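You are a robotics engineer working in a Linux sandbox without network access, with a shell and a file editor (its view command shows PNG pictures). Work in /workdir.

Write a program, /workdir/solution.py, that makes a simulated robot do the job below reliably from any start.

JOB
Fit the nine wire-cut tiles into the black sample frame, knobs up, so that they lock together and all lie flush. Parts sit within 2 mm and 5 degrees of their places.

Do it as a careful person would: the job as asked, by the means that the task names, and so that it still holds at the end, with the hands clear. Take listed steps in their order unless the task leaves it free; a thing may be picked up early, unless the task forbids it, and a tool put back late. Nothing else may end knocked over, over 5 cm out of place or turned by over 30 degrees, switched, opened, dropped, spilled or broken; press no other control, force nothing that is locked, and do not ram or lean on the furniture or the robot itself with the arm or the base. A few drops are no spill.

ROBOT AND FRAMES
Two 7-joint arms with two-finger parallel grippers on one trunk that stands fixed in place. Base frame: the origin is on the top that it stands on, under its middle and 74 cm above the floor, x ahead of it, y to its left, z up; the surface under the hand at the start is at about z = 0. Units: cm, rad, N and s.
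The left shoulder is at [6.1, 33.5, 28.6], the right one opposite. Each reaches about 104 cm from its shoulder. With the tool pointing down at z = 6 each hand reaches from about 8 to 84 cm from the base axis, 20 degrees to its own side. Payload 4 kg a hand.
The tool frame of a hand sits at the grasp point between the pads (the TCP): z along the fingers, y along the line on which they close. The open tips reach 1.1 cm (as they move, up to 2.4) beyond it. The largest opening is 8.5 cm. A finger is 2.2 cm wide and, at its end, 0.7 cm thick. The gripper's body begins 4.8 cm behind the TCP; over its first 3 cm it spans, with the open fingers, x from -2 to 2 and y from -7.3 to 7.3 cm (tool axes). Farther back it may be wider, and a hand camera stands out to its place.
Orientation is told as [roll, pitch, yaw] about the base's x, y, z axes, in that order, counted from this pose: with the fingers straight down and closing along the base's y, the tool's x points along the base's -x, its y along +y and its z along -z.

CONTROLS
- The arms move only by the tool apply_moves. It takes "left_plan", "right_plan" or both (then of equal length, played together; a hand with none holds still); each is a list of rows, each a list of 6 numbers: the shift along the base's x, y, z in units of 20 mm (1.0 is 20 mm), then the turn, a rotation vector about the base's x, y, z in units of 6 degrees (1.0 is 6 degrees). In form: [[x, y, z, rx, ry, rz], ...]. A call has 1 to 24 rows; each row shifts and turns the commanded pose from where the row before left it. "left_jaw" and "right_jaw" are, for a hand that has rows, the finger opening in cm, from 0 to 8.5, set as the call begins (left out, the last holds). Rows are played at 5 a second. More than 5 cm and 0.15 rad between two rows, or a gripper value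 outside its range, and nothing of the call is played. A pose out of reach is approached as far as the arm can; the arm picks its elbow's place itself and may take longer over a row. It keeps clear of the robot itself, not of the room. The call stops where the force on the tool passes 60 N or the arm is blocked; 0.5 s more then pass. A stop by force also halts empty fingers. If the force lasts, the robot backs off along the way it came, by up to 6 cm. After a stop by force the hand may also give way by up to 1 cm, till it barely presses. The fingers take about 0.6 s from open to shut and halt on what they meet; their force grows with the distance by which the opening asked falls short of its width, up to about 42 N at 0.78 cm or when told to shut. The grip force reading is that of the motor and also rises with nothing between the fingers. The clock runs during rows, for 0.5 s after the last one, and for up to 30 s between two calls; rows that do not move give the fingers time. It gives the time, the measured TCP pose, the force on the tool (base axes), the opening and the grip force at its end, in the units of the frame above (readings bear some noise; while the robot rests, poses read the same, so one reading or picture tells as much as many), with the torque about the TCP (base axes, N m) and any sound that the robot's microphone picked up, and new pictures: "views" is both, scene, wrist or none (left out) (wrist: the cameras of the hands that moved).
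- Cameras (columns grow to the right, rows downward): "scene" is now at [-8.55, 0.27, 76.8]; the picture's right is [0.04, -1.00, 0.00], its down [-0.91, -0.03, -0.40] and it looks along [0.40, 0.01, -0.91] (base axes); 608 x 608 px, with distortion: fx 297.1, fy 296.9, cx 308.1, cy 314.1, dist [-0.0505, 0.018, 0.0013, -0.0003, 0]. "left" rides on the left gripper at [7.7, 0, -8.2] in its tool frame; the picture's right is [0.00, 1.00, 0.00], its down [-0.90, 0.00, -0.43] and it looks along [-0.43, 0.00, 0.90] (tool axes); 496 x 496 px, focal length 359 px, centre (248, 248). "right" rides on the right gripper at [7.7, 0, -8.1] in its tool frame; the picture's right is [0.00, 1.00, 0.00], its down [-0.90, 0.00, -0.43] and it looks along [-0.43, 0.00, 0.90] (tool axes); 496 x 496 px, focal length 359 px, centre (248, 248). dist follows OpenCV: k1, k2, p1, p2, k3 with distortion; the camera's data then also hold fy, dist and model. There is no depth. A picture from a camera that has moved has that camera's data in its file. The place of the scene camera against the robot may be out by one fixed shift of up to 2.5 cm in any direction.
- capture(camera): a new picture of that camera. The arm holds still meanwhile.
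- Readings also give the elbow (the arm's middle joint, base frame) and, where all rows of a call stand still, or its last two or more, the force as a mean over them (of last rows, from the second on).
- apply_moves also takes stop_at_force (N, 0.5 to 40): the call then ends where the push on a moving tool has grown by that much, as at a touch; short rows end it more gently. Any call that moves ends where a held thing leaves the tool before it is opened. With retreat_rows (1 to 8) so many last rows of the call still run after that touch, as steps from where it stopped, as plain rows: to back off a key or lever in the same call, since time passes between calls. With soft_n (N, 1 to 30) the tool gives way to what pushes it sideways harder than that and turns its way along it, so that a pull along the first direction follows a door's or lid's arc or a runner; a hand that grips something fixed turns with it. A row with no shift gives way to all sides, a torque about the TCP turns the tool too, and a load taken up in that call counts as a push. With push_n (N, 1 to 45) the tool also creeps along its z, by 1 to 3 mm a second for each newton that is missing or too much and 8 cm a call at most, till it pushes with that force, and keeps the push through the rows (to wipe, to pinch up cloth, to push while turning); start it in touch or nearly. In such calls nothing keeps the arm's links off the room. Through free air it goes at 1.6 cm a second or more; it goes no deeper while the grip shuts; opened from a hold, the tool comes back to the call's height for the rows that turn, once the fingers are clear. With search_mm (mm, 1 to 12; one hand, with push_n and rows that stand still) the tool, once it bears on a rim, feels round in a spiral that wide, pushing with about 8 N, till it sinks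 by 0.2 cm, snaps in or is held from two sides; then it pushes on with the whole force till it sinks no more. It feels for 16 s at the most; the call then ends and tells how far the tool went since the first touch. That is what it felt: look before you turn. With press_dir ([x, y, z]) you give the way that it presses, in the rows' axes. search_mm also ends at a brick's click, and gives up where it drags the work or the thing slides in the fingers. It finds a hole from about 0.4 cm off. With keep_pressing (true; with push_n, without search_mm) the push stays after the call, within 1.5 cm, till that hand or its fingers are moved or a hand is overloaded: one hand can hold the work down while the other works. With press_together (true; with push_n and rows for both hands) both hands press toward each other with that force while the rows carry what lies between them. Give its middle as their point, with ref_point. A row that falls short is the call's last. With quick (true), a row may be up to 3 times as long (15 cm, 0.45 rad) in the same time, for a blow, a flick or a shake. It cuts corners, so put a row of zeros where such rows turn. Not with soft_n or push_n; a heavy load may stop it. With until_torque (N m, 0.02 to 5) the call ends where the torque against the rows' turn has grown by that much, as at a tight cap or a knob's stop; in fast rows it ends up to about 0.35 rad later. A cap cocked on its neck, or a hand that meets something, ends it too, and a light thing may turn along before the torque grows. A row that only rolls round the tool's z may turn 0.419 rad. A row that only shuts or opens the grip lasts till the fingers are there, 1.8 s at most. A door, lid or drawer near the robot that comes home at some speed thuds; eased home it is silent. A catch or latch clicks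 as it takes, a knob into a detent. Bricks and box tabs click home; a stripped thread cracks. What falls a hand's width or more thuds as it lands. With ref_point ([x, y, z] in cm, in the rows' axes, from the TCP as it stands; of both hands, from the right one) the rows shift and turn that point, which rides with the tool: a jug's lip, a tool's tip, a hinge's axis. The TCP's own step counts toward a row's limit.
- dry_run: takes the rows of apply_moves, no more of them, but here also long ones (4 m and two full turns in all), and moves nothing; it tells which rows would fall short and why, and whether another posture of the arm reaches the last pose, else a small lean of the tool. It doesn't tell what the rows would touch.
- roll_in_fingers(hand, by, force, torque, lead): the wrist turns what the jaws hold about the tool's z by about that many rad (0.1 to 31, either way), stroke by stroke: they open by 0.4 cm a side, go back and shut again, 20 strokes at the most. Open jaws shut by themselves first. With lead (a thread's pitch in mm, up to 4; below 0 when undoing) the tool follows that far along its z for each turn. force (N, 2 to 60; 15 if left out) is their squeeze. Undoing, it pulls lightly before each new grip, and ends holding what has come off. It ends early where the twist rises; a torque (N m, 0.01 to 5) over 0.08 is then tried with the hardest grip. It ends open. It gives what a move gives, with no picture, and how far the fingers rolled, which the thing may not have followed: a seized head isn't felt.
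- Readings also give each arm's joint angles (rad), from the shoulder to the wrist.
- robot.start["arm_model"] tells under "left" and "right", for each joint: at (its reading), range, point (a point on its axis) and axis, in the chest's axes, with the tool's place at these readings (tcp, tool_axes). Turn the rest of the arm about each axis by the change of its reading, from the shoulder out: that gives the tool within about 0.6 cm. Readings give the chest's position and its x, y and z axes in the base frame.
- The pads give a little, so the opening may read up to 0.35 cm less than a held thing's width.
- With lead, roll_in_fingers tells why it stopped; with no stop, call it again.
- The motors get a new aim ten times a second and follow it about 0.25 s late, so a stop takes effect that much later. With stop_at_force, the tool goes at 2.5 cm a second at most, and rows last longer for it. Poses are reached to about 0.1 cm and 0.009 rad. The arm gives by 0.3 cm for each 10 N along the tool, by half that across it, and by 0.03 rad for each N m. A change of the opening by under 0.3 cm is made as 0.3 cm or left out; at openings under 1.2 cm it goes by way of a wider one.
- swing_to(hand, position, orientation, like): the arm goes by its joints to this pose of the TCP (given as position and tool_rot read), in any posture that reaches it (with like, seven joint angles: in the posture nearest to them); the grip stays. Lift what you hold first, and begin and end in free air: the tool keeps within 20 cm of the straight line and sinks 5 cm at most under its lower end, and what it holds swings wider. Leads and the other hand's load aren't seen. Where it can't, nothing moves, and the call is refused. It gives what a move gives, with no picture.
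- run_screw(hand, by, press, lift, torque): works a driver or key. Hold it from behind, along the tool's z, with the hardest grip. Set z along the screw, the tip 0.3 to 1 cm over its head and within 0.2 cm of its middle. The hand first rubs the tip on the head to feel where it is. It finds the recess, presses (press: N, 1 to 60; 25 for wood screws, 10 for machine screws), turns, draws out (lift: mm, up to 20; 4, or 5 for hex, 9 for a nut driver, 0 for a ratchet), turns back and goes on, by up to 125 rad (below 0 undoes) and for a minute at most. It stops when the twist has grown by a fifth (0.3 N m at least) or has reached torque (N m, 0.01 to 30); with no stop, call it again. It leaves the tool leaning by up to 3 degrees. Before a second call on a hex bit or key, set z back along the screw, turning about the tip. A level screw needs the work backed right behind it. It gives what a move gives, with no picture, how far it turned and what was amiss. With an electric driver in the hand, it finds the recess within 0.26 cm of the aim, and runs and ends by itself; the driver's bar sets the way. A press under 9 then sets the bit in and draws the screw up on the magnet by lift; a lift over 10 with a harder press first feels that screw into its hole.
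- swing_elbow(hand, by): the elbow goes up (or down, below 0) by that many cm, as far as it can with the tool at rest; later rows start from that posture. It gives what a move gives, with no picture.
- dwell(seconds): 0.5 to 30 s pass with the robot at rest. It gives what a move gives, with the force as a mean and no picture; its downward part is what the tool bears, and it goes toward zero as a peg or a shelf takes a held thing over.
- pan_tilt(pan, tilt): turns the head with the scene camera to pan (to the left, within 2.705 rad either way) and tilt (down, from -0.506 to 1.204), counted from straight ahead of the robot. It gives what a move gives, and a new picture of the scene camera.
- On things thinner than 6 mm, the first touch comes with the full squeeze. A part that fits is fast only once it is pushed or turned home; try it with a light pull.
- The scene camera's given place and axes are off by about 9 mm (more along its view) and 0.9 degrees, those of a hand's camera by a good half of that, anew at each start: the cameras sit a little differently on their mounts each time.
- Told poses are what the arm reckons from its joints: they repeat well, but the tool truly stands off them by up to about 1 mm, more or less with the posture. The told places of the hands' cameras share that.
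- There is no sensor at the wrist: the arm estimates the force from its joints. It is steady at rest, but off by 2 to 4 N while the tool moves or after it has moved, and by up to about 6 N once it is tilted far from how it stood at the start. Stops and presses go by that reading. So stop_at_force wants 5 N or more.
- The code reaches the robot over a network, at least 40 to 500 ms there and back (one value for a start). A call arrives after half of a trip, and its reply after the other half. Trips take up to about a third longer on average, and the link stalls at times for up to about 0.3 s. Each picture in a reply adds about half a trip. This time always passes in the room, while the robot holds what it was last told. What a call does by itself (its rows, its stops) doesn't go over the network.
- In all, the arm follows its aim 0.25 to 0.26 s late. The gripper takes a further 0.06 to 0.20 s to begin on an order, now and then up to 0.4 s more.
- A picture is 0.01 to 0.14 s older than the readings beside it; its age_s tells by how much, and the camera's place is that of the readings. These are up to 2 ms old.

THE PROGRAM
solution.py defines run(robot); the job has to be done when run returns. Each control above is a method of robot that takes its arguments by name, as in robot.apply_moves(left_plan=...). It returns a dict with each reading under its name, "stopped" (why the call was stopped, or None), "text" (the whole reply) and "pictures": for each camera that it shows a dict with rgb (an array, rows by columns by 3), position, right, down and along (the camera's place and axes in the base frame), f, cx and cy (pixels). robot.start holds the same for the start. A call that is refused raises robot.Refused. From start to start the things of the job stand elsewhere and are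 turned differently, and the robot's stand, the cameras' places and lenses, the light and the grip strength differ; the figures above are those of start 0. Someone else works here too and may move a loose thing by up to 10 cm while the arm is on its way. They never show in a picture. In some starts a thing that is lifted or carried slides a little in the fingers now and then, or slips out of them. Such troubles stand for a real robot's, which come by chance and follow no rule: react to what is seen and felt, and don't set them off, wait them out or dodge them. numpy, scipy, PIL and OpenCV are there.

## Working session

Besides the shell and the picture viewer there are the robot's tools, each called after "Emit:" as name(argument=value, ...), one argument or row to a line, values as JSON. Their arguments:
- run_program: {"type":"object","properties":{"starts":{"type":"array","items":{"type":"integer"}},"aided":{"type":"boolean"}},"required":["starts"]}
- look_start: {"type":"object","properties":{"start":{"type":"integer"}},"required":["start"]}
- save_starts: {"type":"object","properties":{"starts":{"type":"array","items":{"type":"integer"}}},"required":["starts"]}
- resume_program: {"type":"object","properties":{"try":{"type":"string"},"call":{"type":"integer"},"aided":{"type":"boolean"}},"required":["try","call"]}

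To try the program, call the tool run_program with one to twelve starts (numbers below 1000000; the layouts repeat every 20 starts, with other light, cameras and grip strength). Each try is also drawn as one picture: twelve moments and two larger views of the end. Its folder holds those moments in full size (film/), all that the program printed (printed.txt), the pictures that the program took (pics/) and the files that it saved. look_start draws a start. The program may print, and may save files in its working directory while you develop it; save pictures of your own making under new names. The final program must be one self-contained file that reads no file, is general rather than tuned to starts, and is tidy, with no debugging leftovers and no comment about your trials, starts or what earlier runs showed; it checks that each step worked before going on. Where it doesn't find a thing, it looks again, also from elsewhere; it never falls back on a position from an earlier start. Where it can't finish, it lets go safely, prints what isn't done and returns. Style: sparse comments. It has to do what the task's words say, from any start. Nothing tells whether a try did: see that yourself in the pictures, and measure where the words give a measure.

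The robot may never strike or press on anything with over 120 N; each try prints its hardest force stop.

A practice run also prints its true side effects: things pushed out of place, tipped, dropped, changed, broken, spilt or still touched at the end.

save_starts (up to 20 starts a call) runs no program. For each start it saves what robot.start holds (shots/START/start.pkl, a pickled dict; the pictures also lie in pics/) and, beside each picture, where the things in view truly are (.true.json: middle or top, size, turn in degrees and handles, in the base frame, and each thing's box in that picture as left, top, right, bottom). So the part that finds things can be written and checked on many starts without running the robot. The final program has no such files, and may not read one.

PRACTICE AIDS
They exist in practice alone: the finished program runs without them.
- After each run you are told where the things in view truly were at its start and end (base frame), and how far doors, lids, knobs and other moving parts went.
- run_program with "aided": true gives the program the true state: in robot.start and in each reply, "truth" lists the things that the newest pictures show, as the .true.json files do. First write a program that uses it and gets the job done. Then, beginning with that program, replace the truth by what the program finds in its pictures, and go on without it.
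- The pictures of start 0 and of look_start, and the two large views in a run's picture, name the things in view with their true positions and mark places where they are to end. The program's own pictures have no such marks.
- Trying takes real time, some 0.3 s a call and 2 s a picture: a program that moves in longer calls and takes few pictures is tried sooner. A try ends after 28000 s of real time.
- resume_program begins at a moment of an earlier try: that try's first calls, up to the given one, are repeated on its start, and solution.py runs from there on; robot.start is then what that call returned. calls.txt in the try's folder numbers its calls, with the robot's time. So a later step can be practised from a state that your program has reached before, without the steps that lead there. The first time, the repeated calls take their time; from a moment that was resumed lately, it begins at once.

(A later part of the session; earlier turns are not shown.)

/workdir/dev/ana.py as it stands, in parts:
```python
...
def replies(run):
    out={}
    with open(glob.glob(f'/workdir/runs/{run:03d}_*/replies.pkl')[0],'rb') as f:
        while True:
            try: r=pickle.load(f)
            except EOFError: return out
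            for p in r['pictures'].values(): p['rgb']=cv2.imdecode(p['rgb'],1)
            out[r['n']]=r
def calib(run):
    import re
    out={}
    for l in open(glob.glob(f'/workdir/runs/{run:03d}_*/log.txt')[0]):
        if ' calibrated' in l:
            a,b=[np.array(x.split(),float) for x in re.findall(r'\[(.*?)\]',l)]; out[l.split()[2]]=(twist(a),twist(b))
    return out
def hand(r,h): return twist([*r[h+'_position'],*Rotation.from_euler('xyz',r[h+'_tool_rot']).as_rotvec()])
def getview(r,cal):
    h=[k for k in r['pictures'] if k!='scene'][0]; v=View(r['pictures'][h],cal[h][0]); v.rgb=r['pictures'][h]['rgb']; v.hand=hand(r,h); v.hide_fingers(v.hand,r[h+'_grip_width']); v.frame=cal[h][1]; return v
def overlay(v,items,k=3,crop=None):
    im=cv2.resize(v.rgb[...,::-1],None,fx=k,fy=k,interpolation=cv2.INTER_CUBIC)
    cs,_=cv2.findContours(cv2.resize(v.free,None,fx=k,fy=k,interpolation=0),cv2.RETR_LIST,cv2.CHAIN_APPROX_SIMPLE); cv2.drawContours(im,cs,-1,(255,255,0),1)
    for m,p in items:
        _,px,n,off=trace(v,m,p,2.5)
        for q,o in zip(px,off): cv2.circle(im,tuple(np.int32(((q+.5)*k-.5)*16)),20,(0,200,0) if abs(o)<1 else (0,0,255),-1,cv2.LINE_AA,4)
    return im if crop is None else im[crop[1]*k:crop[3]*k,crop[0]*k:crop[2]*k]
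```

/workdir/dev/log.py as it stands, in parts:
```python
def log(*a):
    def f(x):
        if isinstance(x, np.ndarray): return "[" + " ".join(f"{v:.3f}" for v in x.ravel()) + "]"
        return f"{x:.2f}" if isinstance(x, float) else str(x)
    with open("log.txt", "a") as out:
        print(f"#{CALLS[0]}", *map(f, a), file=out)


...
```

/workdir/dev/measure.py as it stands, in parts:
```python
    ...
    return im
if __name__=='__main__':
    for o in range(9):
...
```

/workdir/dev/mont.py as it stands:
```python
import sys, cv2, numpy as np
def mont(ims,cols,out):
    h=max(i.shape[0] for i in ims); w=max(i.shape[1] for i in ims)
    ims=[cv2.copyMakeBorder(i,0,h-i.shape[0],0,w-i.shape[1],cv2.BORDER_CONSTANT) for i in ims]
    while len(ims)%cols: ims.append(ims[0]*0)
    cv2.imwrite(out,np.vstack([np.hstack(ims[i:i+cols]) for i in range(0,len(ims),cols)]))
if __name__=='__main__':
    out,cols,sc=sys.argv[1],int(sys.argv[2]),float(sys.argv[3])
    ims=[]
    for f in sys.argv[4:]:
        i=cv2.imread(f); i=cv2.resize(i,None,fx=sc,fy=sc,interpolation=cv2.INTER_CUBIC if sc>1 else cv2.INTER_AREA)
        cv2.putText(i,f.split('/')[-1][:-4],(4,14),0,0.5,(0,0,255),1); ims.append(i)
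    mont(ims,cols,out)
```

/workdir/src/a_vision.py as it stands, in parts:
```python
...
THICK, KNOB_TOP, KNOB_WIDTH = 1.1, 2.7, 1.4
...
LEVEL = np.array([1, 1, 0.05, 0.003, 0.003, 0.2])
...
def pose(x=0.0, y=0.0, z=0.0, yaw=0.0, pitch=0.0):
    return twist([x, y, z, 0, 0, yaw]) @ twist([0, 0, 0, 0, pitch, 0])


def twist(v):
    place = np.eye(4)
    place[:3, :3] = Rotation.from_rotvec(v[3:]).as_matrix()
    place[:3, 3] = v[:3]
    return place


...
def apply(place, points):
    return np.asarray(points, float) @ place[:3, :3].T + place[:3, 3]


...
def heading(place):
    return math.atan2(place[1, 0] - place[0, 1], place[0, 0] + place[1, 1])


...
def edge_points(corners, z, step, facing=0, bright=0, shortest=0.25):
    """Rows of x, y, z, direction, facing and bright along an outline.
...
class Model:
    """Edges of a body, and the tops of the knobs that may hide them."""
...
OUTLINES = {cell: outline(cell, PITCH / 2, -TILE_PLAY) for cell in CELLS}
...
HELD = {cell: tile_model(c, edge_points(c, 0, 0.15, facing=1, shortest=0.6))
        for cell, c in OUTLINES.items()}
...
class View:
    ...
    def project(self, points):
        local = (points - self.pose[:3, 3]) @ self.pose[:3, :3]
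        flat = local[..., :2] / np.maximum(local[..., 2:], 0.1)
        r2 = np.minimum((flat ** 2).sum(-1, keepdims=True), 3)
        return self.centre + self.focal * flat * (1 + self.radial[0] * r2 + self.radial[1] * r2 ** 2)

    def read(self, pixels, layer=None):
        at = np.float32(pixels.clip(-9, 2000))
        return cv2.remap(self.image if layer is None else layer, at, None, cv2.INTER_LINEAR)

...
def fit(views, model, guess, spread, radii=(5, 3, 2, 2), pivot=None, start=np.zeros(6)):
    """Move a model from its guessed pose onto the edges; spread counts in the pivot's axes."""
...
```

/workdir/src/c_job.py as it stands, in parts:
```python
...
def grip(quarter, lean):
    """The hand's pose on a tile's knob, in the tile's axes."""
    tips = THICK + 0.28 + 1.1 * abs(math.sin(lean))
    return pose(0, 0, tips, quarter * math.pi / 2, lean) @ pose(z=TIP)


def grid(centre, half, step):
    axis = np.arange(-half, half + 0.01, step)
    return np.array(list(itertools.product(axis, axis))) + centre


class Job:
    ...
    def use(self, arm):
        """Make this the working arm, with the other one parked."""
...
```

View /workdir/runs/010_start2/film.png

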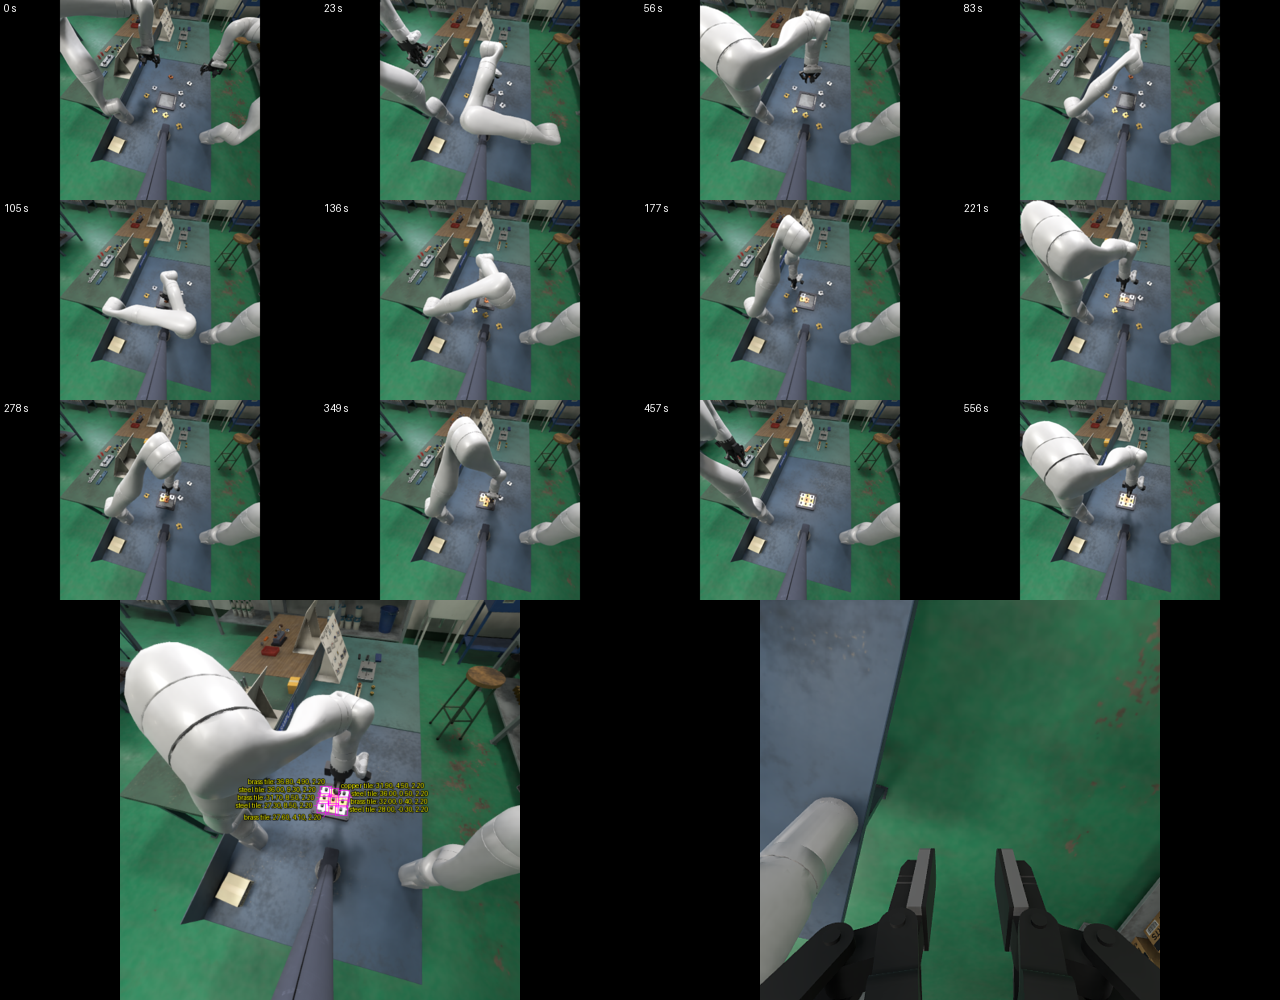

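```bash
cd /workdir && for r in runs/010_start1 runs/010_start3; do echo == $r; grep -E "gripped|held|slid|frame|settled|down|pressed|check" $r/log.txt | cut -c1-100 | sed 's/-0\.000/0/g; s/0\.000/0/g; s/0\./\./g' | head -85; done
```

```text
== runs/010_start1
#48 gripped 1.41 [.075 -.010 -.017 .003 -.005 0] .90
#50 held [.029 -.011 -.001 -.001 .001 -.001] .76
#50 slid [.041 -.005 .012 -.007 -.059 -.001] .86
#50 frame [-.014 .024 -.031 0 -.002 0] .87
#52 settled [-.083 -.024 1.414 .002 .005 -.004]
#53 down [-.012 .045 .315 .002 .005 -.004] [2.9, -1.3, 1.0]
#54 pressed [-.052 -.027 .144 -.003 .005 -.006] [.0, -1.4, 13.1]
#56 frame [-.011 .009 -.041 .001 -.002 0] .90
#56 check (0, 0) [-.054 .063 0 0 0 .003] .90
#61 gripped 1.41 [-.012 .033 .019 .007 .005 .003] .88
#63 held [.002 .021 .003 .002 -.003 -.008] .75
#63 slid [-.001 .014 .026 .005 -.060 -.007] .87
#63 frame [.008 .002 -.008 .002 .001 .001] .91
#64 settled [-.065 .004 1.418 -.002 -.001 0]
#65 down [-.044 .026 .308 -.003 -.002 0] [2.4, .5, 1.0]
#66 pressed [-.051 .016 .077 -.002 -.001 .001] [3.1, 1.2, 11.4]
#68 frame [-.019 .019 .013 .003 .001 -.001] .87
#68 check (-1, -1) [.028 -.042 .004 -.001 0 .004] .99
#74 gripped 1.41 [-.016 .127 .017 -.010 -.002 -.005] .87
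#77 held [.036 .014 -.008 .002 -.005 -.009] .83
#77 slid [.067 .008 -.061 .007 -.013 -.008] .87
#77 frame [.012 -.008 .009 .001 -.001 0] .94
#82 settled [.021 .025 1.474 -.002 .001 -.001]
#83 down [-.007 -.003 .092 -.002 0 -.001] [2.1, -.4, -.5]
#84 pressed [-.066 -.002 .021 -.001 .001 -.001] [2.6, 1.1, 11.7]
#86 frame [-.007 -.001 -.010 .003 .001 0] .89
#86 check (-1, 0) [.013 .026 -.002 0 0 .007] .98
#91 gripped 1.41 [.015 -.006 .028 -.003 .004 -.005] .92
#93 held [-.010 -.031 -.011 -.001 -.006 .001] .79
#93 slid [.052 -.042 -.116 -.006 -.025 .001] .93
#93 frame [.015 -.069 .006 0 0 .001] .83
#96 settled [-.006 .011 1.493 .005 -.001 0]
#97 down [-.017 -.002 .072 .003 -.001 0] [6.3, -.2, 2.1]
#98 pressed [-.054 .028 -.029 0 .002 -.001] [5.7, 2.2, 11.1]
#100 frame [.003 -.065 -.054 .003 0 -.001] .87
#100 check (-1, 1) [.061 .004 .006 -.001 0 .002] .96
#105 gripped 1.41 [-.112 -.027 .026 .002 -.001 0] .84
#107 held [-.022 -.037 -.011 -.001 .003 .001] .87
#107 frame [.041 .013 .002 0 0 0] .64
#108 settled [-.018 -.024 1.452 0 -.005 -.003]
#109 down [-.029 -.025 1.152 0 -.005 -.003] [3.0, .6, .3]
#110 held [.005 .030 -.007 .002 -.003 -.014] .72
#110 slid [-.082 .044 .063 .006 -.078 .002] .91
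#110 frame [.041 -.014 .026 0 0 -.001] .60
#115 settled [-.060 .071 1.423 -.002 .003 -.002]
#116 down [-.044 .064 .261 -.002 .003 -.002] [3.3, -1.9, -2.4]
#117 pressed [-.064 .005 .129 -.002 .003 -.002] [.7, -.9, 11.1]
#119 frame [-.106 .021 -.104 -.001 -.001 .006] .73
#119 check (1, 1) [.119 -.009 .005 0 .001 -.001] .97
#124 gripped 1.41 [-.012 .012 -.001 -.001 -.003 .003] .92
#127 held [.046 -.002 -.006 .001 -.004 .002] .79
#127 slid [.159 -.014 -.114 .005 .020 -.001] .92
#127 frame [.014 -.016 .065 .002 .001 .001] .85
#128 settled [.044 .030 1.452 .001 .005 .005]
#129 down [.125 .031 .901 .004 .004 .005] [1.3, -1.6, .2]
#130 held [.006 -.003 .019 .001 .005 -.008] .87
#130 frame [.010 -.018 .063 .002 .001 .001] .84
#135 settled [-.030 -.022 1.464 -.001 -.001 -.003]
#136 down [.049 .008 .943 -.003 -.001 -.003] [1.7, -1.1, .2]
#137 pressed [.089 .008 .902 .002 -.001 -.007] [-.3, -1.7, 1.7]
#138 held [-.006 .011 .010 .001 .005 -.001] .88
#138 frame [.004 -.014 .059 .002 .001 .001] .85
#140 settled [.072 -.003 1.497 .001 .004 .003]
#141 down [.089 .009 .937 -.001 .004 .005] [3.7, -1.1, -.1]
#142 pressed [.193 .009 .714 .004 .004 .001] [1.7, -2.3, 8.5]
#143 held [-.003 .008 .020 -.001 .005 -.001] .72
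#143 slid [.029 -.005 .097 .013 .122 .008] .93
#143 frame [.002 -.008 .063 .002 .001 .001] .87
#148 settled [.201 -.071 1.457 -.005 0 -.002]
#149 down [.197 -.005 1.095 -.005 0 -.002] [1.9, -2.0, 2.1]
#150 pressed [.177 .036 1.028 .001 -.007 .005] [.3, -.3, 11.8]
#151 held [-.003 -.008 -.007 0 -.003 .003] .87
#151 frame [-.011 -.023 .038 .002 0 .001] .85
#152 settled [.179 -.026 1.461 .001 0 0]
#153 down [.192 -.001 1.136 -.001 0 0] [3.5, .1, -1.5]
#154 pressed [.158 .036 .141 -.004 0 0] [2.6, -2.6, -1.2]
#156 frame [-.027 .004 -.001 .002 .001 .004] .74
#156 check (0, 1) [.006 .001 -.001 0 .001 -.002] .99
#162 gripped 1.41 [.036 .003 -.094 -.002 .002 .006] .96
#164 held [-.012 .023 -.006 .001 -.002 -.002] .80
#164 slid [-.039 .022 .051 .003 -.076 -.001] .90
#164 frame [-.102 .004 .003 .002 .001 -.001] .67
#167 settled [-.094 -.020 1.501 .005 .001 -.001]
#168 down [-.025 .037 .353 .005 .001 -.001] [3.2, 1.1, -1.6]
#169 pressed [-.079 -.002 .138 .003 .002 -.001] [1.1, 1.7, 11.3]
== runs/010_start3
#49 gripped 1.41 [.002 .230 .014 .003 .005 .007] .93
#51 held [.042 .013 -.001 .001 -.002 -.006] .71
#51 slid [.070 .027 -.033 -.004 -.048 -.013] .85
#51 frame [-.012 -.078 .042 0 0 -.001] .96
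#54 settled [-.035 .028 1.478 .001 -.009 0]
#55 down [-.035 .016 .117 .001 -.009 0] [-.4, .8, -.8]
#56 pressed [-.121 .046 .032 0 -.004 .002] [-1.6, 4.0, 13.5]
#58 frame [.028 -.150 -.083 -.001 .001 -.004] .83
#58 check (1, 1) [-.016 .128 .004 0 0 .005] .76
#63 gripped 1.41 [-.022 .003 -.036 .002 .009 -.005] .90
#65 held [-.024 .029 -.013 0 -.003 .003] .73
#65 slid [-.028 .028 -.003 .004 -.067 .008] .90
#65 frame [-.112 -.093 -.074 0 .001 0] .78
#69 settled [-.128 -.027 1.499 0 0 .006]
#70 down [-.053 -.014 .241 .002 0 .006] [.7, -.3, -.5]
#71 pressed [-.102 -.055 .227 -.001 .003 .006] [-.5, 1.5, 11.5]
#72 held [-.011 -.012 -.003 -.001 -.005 .003] .73
#72 slid [-.006 -.008 -.020 -.005 -.023 .001] .77
#72 slid [-.075 -.017 .088 0 -.084 -.001] .86
#72 frame [-.098 -.081 -.084 0 .001 0] .84
#76 settled [-.213 .016 1.416 .005 -.002 -.004]
#77 down [-.052 -.001 .409 .003 -.002 -.001] [.7, .4, -1.1]
#78 pressed [-.097 -.001 .310 0 .002 -.002] [-1.7, 2.2, 11.3]
#79 held [.019 -.005 -.024 -.001 -.002 .007] .74
#79 slid [.078 -.003 -.126 -.002 -.023 .005] .92
#79 frame [-.020 -.098 -.065 .001 .001 .001] .90
#84 settled [-.296 .013 1.466 -.001 -.006 .002]
#85 down [-.045 -.014 .211 -.001 -.006 .002] [1.7, .3, -1.0]
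#86 pressed [-.079 -.024 .174 -.003 -.004 .002] [-.4, 2.5, 12.4]
#88 frame [-.010 -.055 .032 0 .001 -.001] .89
#88 check (1, -1) [-.040 .004 .006 0 .001 0] .98
#93 gripped 1.41 [.065 -.009 -.008 .003 0 -.002] .94
#95 held [-.033 .032 -.010 .001 .002 .004] .65
#95 slid [.118 -.012 -.302 -.003 .014 .001] .82
#95 frame [-.021 -.034 .047 .002 .002 0] .89
#96 settled [.054 .025 1.413 .002 .005 .004]
#97 down [-.026 .029 .144 .002 .005 .004] [.6, -.3, -1.0]
#98 pressed [-.037 -.011 .065 -.001 .006 .004] [-1.1, 1.4, 11.8]
#100 frame [.003 -.055 .011 0 .002 0] .88
#100 check (0, -1) [-.023 .035 .002 0 0 .005] .93
#105 gripped 1.41 [.071 .009 .037 .003 -.002 .008] .92
#107 held [-.031 .024 -.023 .001 0 .001] .70
#107 slid [.075 -.008 -.248 .008 .018 0] .84
#107 frame [.012 -.039 -.021 .003 .002 .001] .75
#108 settled [.035 -.020 1.521 -.002 .001 -.004]
#109 down [.015 .030 .162 0 .001 -.004] [-.3, -.4, -1.2]
#110 pressed [-.006 -.010 .132 -.002 .001 -.004] [-2.8, 2.3, 12.4]
#112 frame [.001 -.031 .005 .003 .001 .001] .85
#112 check (0, 0) [.020 .025 0 0 .001 -.004] .88
#117 gripped 1.41 [.027 -.071 -.061 -.004 .002 -.003] .92
#119 held [.056 -.043 -.002 0 0 .002] .71
#119 slid [.111 -.056 -.078 -.001 -.023 -.003] .83
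#119 frame [-.011 -.098 .074 0 0 .001] .87
#120 settled [-.060 .005 1.421 -.005 -.006 0]
#121 down [-.074 -.009 .050 -.005 -.006 -.001] [.5, -.3, 1.5]
#122 pressed [-.081 .001 -.030 -.005 -.004 0] [-.3, 2.5, 12.3]
#124 frame [-.022 -.071 .033 .003 .002 0] .78
#124 check (-1, 1) [.014 .039 .002 0 0 .004] .91
#129 gripped 1.41 [-.003 -.004 .019 0 .004 .002] .94
#131 held [.051 .010 .002 0 .003 -.002] .88
#131 frame [.006 -.045 -.006 .001 .002 .003] .72
#133 settled [-.008 -.029 1.414 -.003 -.001 -.001]
#134 down [.011 .002 .134 -.003 -.001 -.001] [.1, .1, -2.7]
#135 pressed [-.019 -.008 .114 -.004 -.002 -.001] [-3.1, 4.2, 11.6]
#137 frame [.035 -.030 .048 .002 0 .003] .78
#137 check (0, 1) [-.006 .036 0 0 -.001 .004] .95
#142 gripped 1.41 [.013 .083 -.053 -.002 .003 -.007] .89
#144 held [.038 -.007 .005 .001 -.001 -.004] .78
#144 slid [.034 -.005 .019 -.003 -.044 -.004] .83
#144 frame [-.022 -.030 .050 0 .001 .004] .92
#149 settled [-.083 -.036 1.480 .004 -.001 -.002]
#150 down [-.054 -.023 .210 .004 -.001 -.002] [1.5, .5, -1.1]
#151 pressed [-.078 -.003 .089 .004 .003 -.002] [1.5, 1.3, 11.3]
#153 frame [-.052 -.030 .061 .001 0 .004] .89
#153 check (-1, -1) [.003 .003 .003 -.001 0 .003] .99
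#158 gripped 1.41 [.015 .126 -.032 0 -.001 -.004] .79
#161 held [.060 .030 0 .001 -.003 -.003] .86
#161 frame [.002 -.007 .037 .002 .001 .001] .74
#162 settled [.023 -.011 1.453 .005 .002 .001]
#163 down [-.010 -.007 .123 .005 .002 .001] [.5, -.4, -.5]
#164 pressed [-.010 .003 .123 .005 .002 -.001] [-2.3, 2.5, 11.5]
#166 frame [-.008 -.048 .067 .004 -.001 .003] .83
#166 check (1, 0) [.005 -.040 0 0 0 .005] .88
#179 gripped 1.41 [.086 -.021 -.012 -.002 .004 .001] .80
#181 held [.022 -.010 .016 0 .002 .006] .65
```

```bash
cd /workdir/dev && python3 - <<'EOF'
s=open('ana.py').read()
s=s.replace("f'/workdir/runs/{run:03d}_*/","f'/workdir/runs/{run if isinstance(run,str) else \"%03d_*\"%run}/")
open('ana.py','w').write(s)
EOF
cat > a10.py <<'EOF'
from ana import *
np.set_printoptions(precision=3,suppress=True,linewidth=200)
ims=[]
for run,ns in (('010_start1',(48,50,127)),('010_start3',(63,65,95))):
    R=replies(run); cal=calib(run)
    for n in ns:
        v=getview(R[n],cal)
        ims.append(cv2.resize(v.rgb[250:470,138:358,::-1],None,fx=3,fy=3,interpolation=cv2.INTER_CUBIC))
cv2.imwrite('/tmp/a.png',np.vstack([np.hstack(ims[:3]),np.hstack(ims[3:])]))
EOF
python3 a10.py
```

```text
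(no output)
```

View /tmp/a.png

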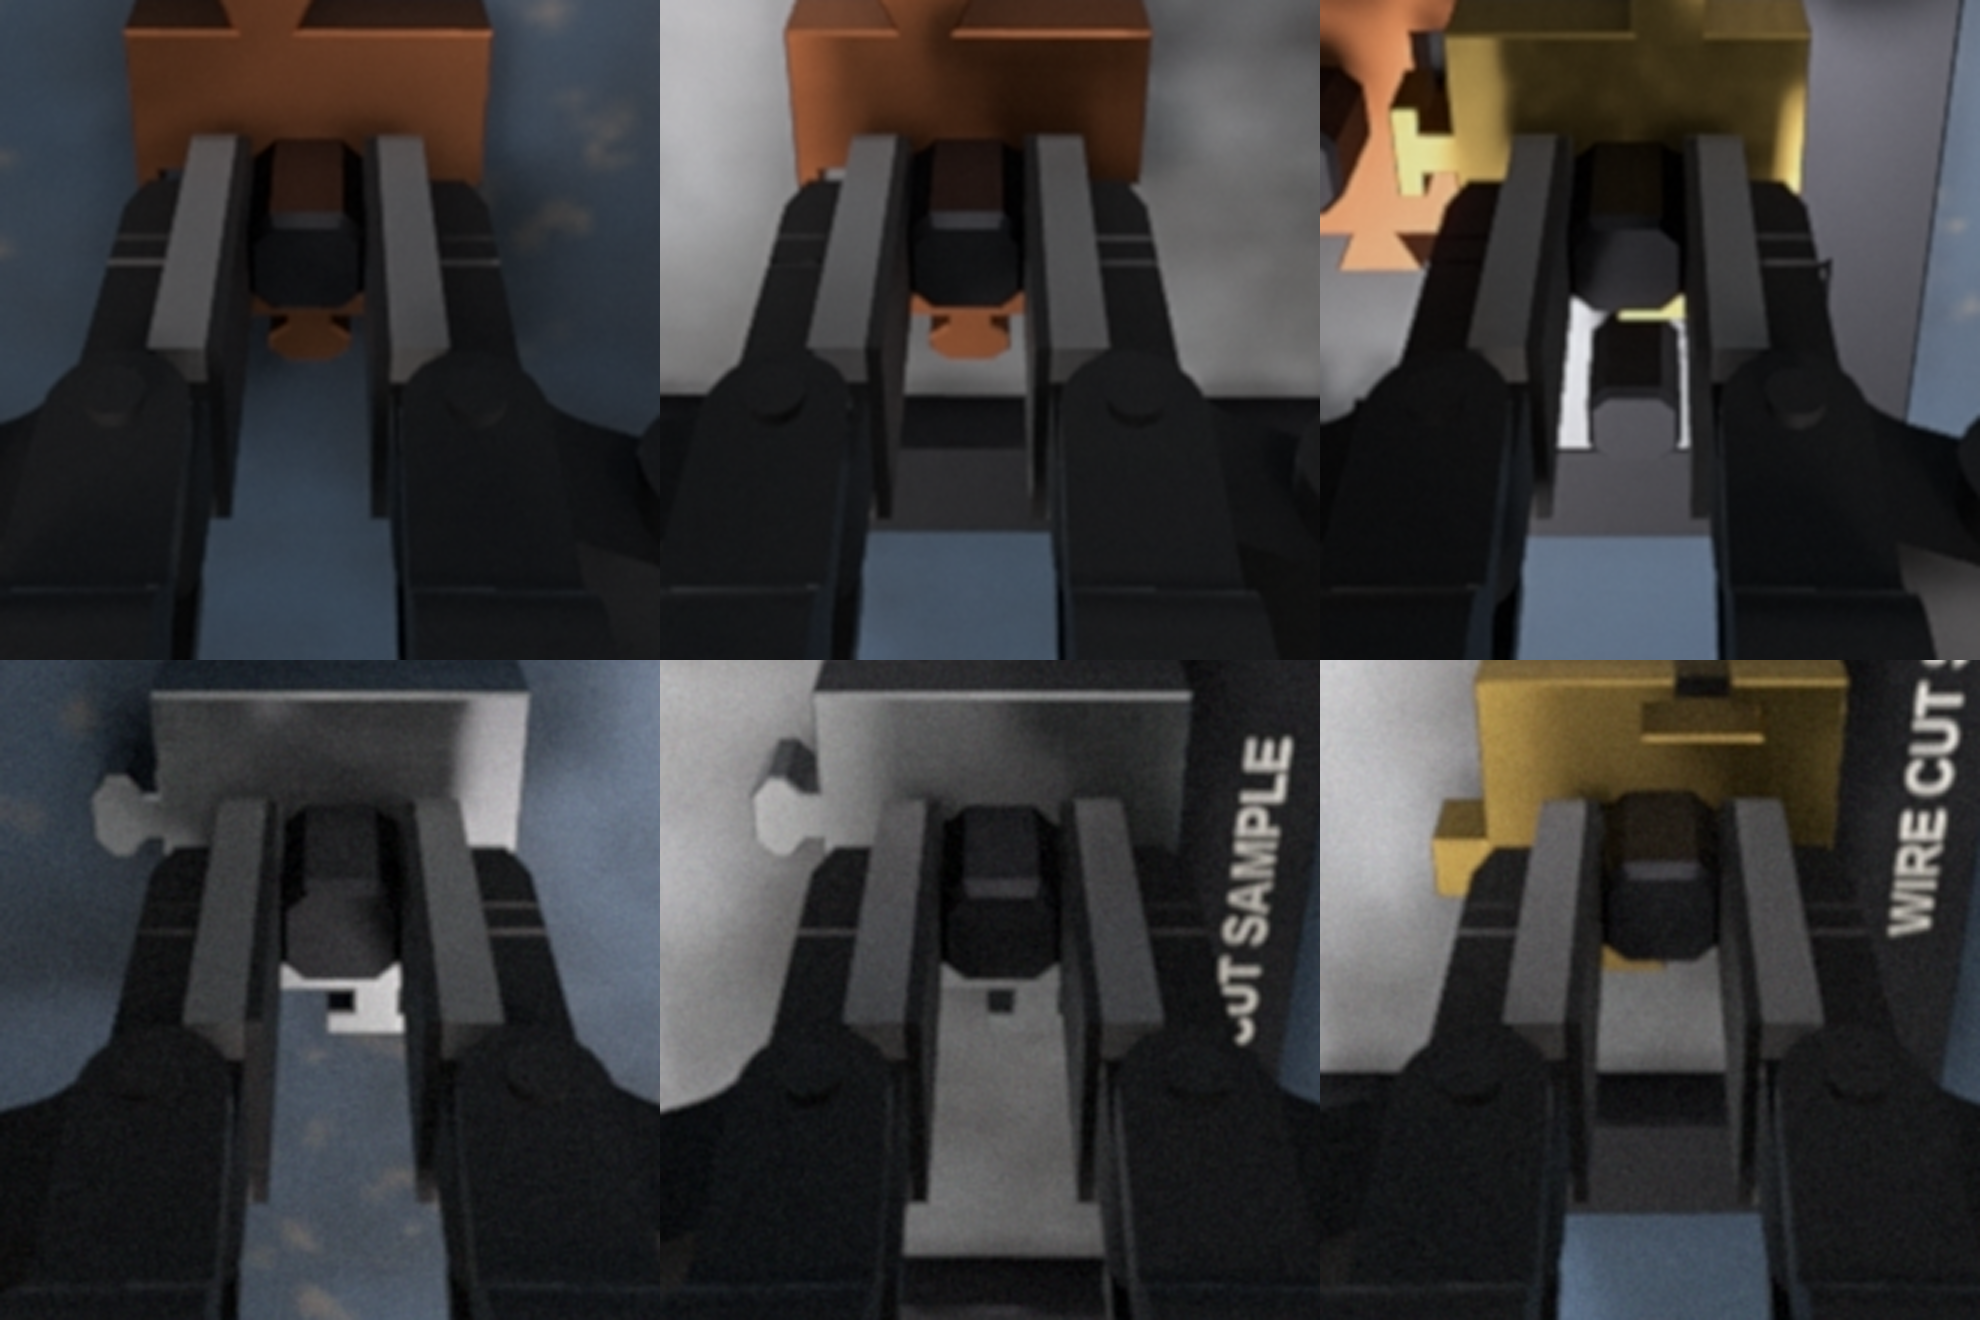

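```bash
cd /workdir/dev && cat > a10.py <<'EOF'
from ana import *
np.set_printoptions(precision=3,suppress=True,linewidth=200)
import re
def episodes(run):
    """(cell, quarter, lean, gripped call, [held calls])"""
    out=[]
    for l in open(f'/workdir/runs/{run}/log.txt'):
        n=int(l.split()[0][1:])
        m=re.search(r'plan \((-?\d), (-?\d)\) (\w+) (\d) (\S+)',l)
        if m: out.append(dict(cell=(int(m[1]),int(m[2])),side=m[3],q=int(m[4]),lean=float(m[5]),held=[],peek=[]))
        elif ' gripped' in l: out[-1]['grip']=n; out[-1]['off']=np.array(re.search(r'\[(.*?)\]',l)[1].split(),float)
        elif ' held [' in l: out[-1]['held'].append(n)
        elif ' peek ' in l: out[-1]['peek'].append(n)
    return [e for e in out if 'grip' in e]
if __name__=='__main__':
    ims=[]
    for run,ks in (('010_start1',(0,5)),('010_start3',(1,))):
        R=replies(run); cal=calib(run); E=episodes(run)
        for k in ks:
            e=E[k]; held=inv(grip(e['q'],e['lean']))@twist(e['off'])
            v=getview(R[e['held'][0]],cal)
            ims.append(overlay(v,[(HELD[e['cell']],v.hand@held)],4,(160,205,336,385)))
    cv2.imwrite('/tmp/a.png',np.hstack(ims))
EOF
python3 a10.py
```

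```text
(no output)
```

View /tmp/a.png

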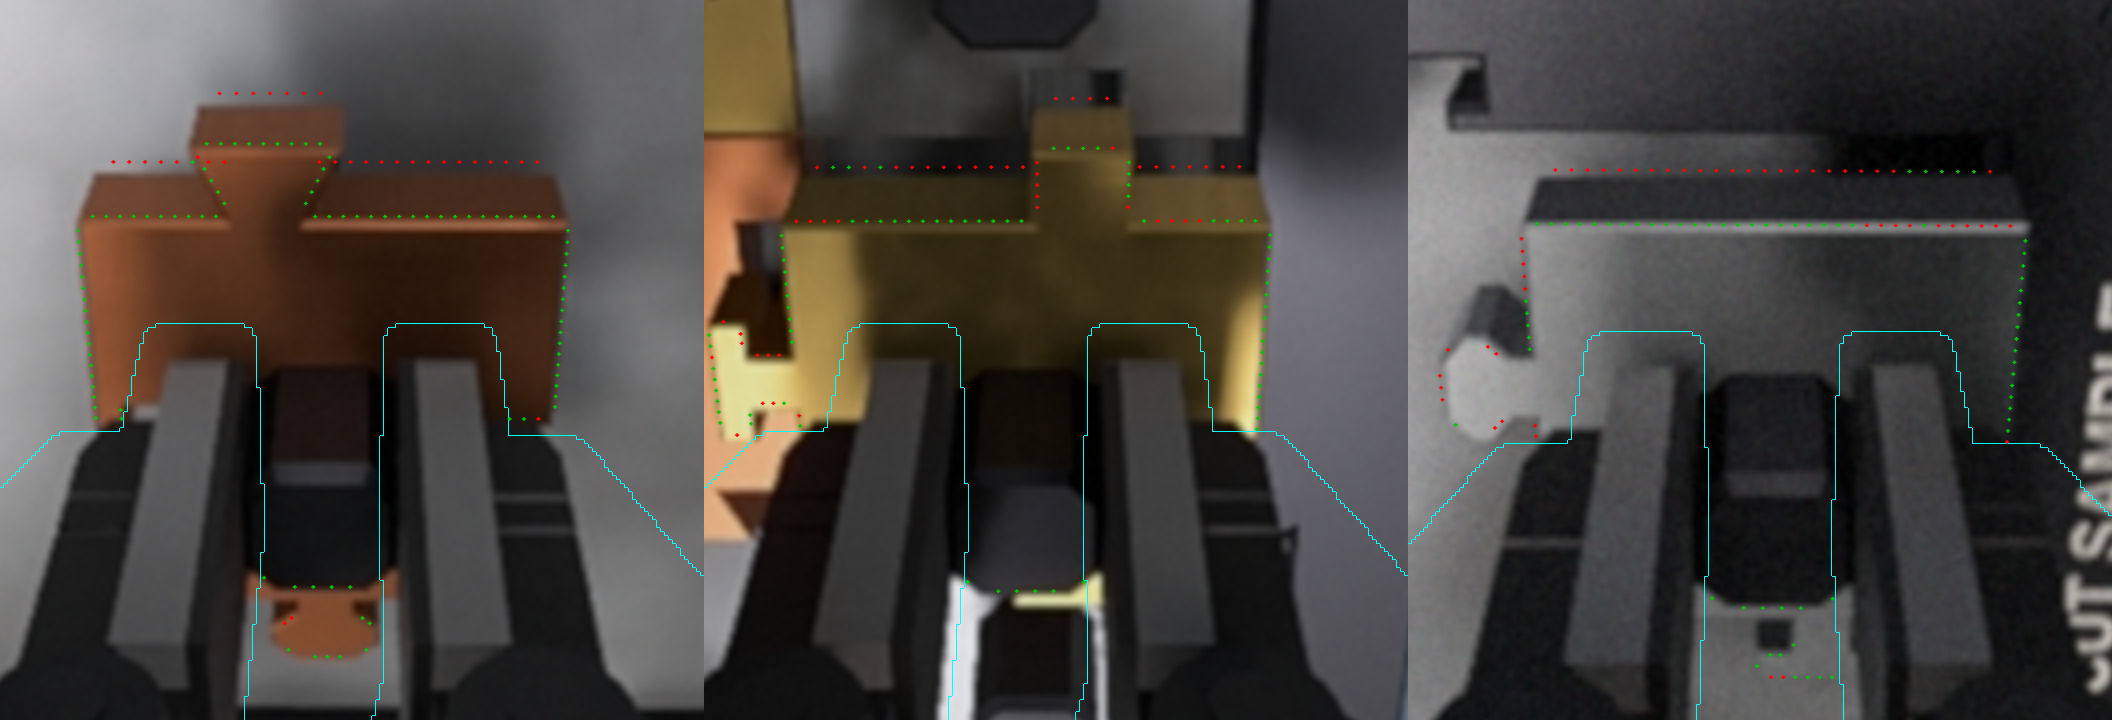

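```bash
cd /workdir/dev && cat > a11.py <<'EOF'
from a10 import *
import matplotlib; matplotlib.use('Agg'); import matplotlib.pyplot as plt
fig,ax=plt.subplots(3,3,figsize=(18,12))
offs=np.arange(-0.5,0.5,0.01)
prof={}
for run in ('010_start1','010_start3','010_start6','010_start2'):
    R=replies(run); cal=calib(run)
    for e in episodes(run):
        if e['lean'] or not e['held']: continue
        c=OUTLINES[e['cell']]
        sil=Model(edge_points(c,THICK,0.1,facing=-1),knobs=[(0,0,KNOB_TOP)])
        held=inv(grip(e['q'],e['lean']))@twist(e['off'])
        for kind,n in (('peek',e['peek'][-1]),('grip',e['grip'])):
            v=getview(R[n],cal); g=hand(R[e['grip']],e['side'])@held
            g=pose(*g[:2,3],0,heading(g))
            p=fit([v],sil,g,LEVEL*[.2,.2,1,1,1,.2],(5,3,2,2))
            eye=apply(inv(p),v.pose[:3,3])
            E=edge_points(c,THICK,0.1,shortest=0.8); out=E[:,[4,3]]*[1,-1]
            slope=((eye-E[:,:3])[:,:2]*out).sum(1)/(eye[2]-THICK)
            for name,m in (('near',slope>0.2),('side',abs(slope)<0.2),('far',slope<-0.2)):
                P=E[m,None,:3]+offs[None,:,None]*np.c_[out[m],0*slope[m]][:,None]
                if not m.any(): continue
                px=v.project(apply(p,P)); ok=v.read(px,v.free)[:,30:70].min(1)>0
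                if name=='far': ok&=np.abs(E[m,:2]*out[m][:,::-1]).sum(1)>1
                if ok.sum()<3: continue
                I=np.log(v.read(px[ok])+10).mean(0); G=norm(np.gradient(I,axis=0),axis=1)
                prof.setdefault((kind,name),[]).append(G/G.max())
            m=slope>0.2
            P=E[m,None,:3]*[1,1,0]+offs[None,:,None]*np.c_[out[m],0*slope[m]][:,None]
            px=v.project(apply(p,P)); I=np.log(v.read(px)+10).mean(0); G=norm(np.gradient(I,axis=0),axis=1)
            prof.setdefault((kind,'bottom'),[]).append(G/G.max())
for a,(k,P) in zip(ax.ravel(),sorted(prof.items())):
    for g in P: a.plot(offs,g,lw=.4)
    a.plot(offs,np.mean(P,0),'k',lw=2); a.set_title(str(k)); a.grid(); a.set_xticks(np.arange(-.5,.5,.1))
plt.tight_layout(); plt.savefig('/tmp/a.png',dpi=80)
EOF
python3 a11.py
```

```text
Traceback (most recent call last):
  File "/workdir/dev/a11.py", line 2, in <module>
    import matplotlib; matplotlib.use('Agg'); import matplotlib.pyplot as plt
    ^^^^^^^^^^^^^^^^^
ModuleNotFoundError: No module named 'matplotlib'
```

View /tmp/a.png

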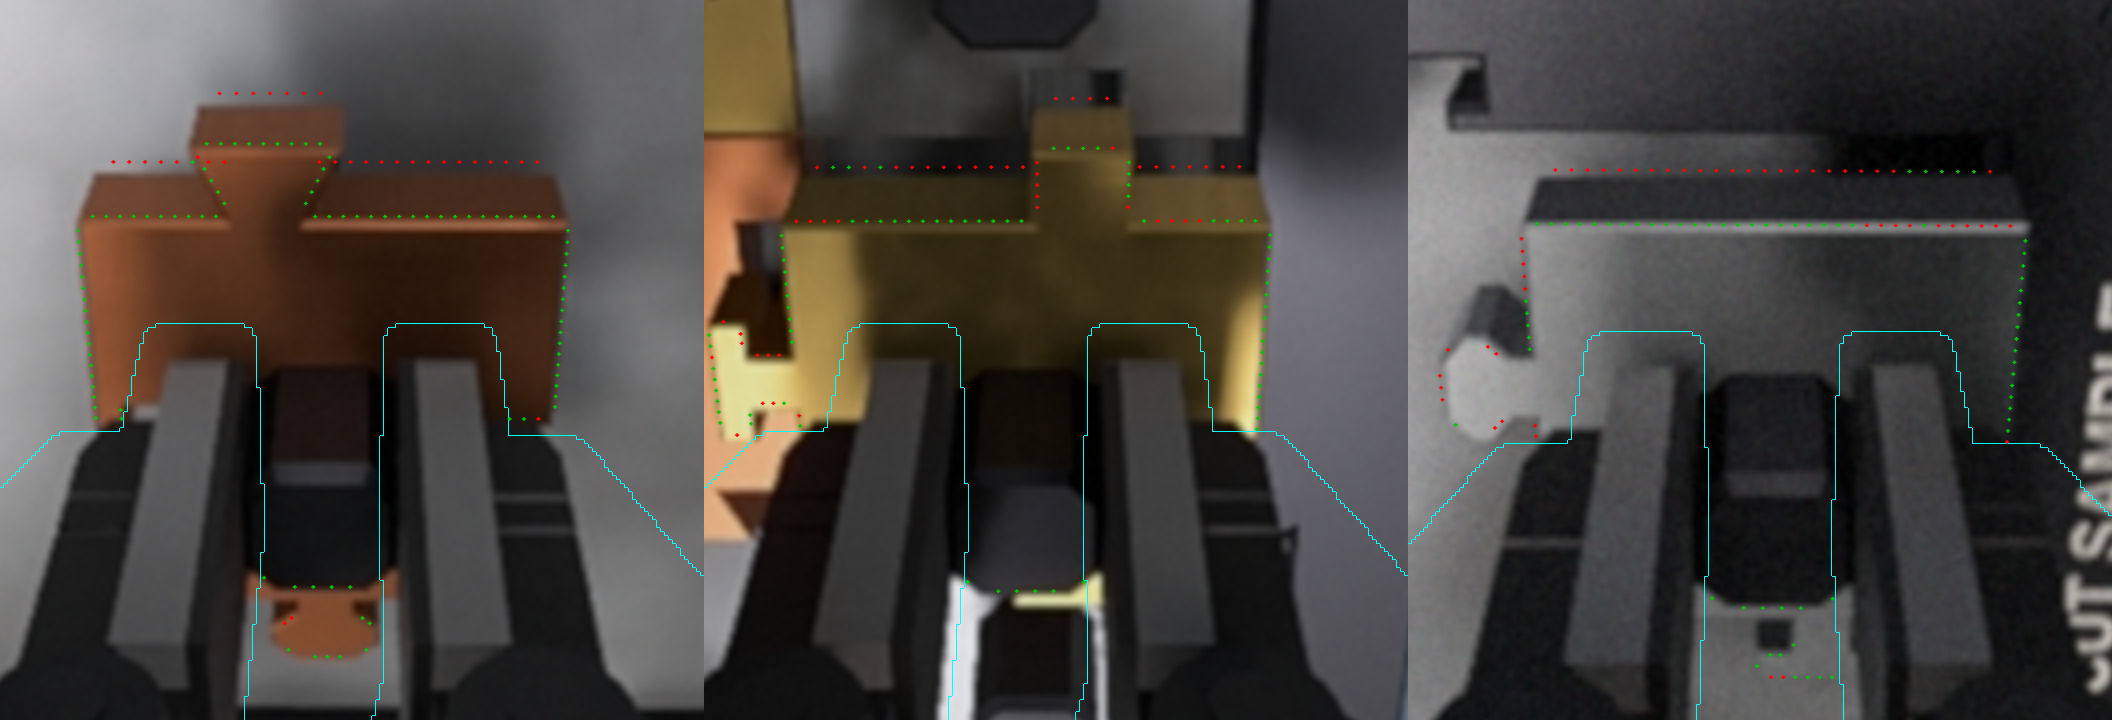

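```bash
cd /workdir/dev && python3 - <<'EOF'
s=open('a11.py').read()
s=s.replace("import matplotlib; matplotlib.use('Agg'); import matplotlib.pyplot as plt\nfig,ax=plt.subplots(3,3,figsize=(18,12))\n","")
s=s[:s.index("for a,(k,P)")]+'''
ims=[]
for k,P in sorted(prof.items()):
    im=np.full((260,400,3),255,np.uint8)
    for x in range(0,400,40): cv2.line(im,(x,0),(x,260),(200,200,200) if x!=200 else (0,0,255))
    for g in P: cv2.polylines(im,[np.int32(np.c_[(offs+.5)*400,255-g*230])],False,(220,180,150),1,cv2.LINE_AA)
    cv2.polylines(im,[np.int32(np.c_[(offs+.5)*400,255-np.mean(P,0)*230])],False,(0,0,0),2,cv2.LINE_AA)
    cv2.putText(im,str(k),(3,14),0,.5,(0,0,0)); ims.append(im)
while len(ims)%4: ims.append(ims[0]*0)
cv2.imwrite('/tmp/b.png',np.vstack([np.hstack(ims[i:i+4]) for i in range(0,len(ims),4)]))
'''
open('a11.py','w').write(s)
EOF
python3 a11.py
```

```text
(no output)
```

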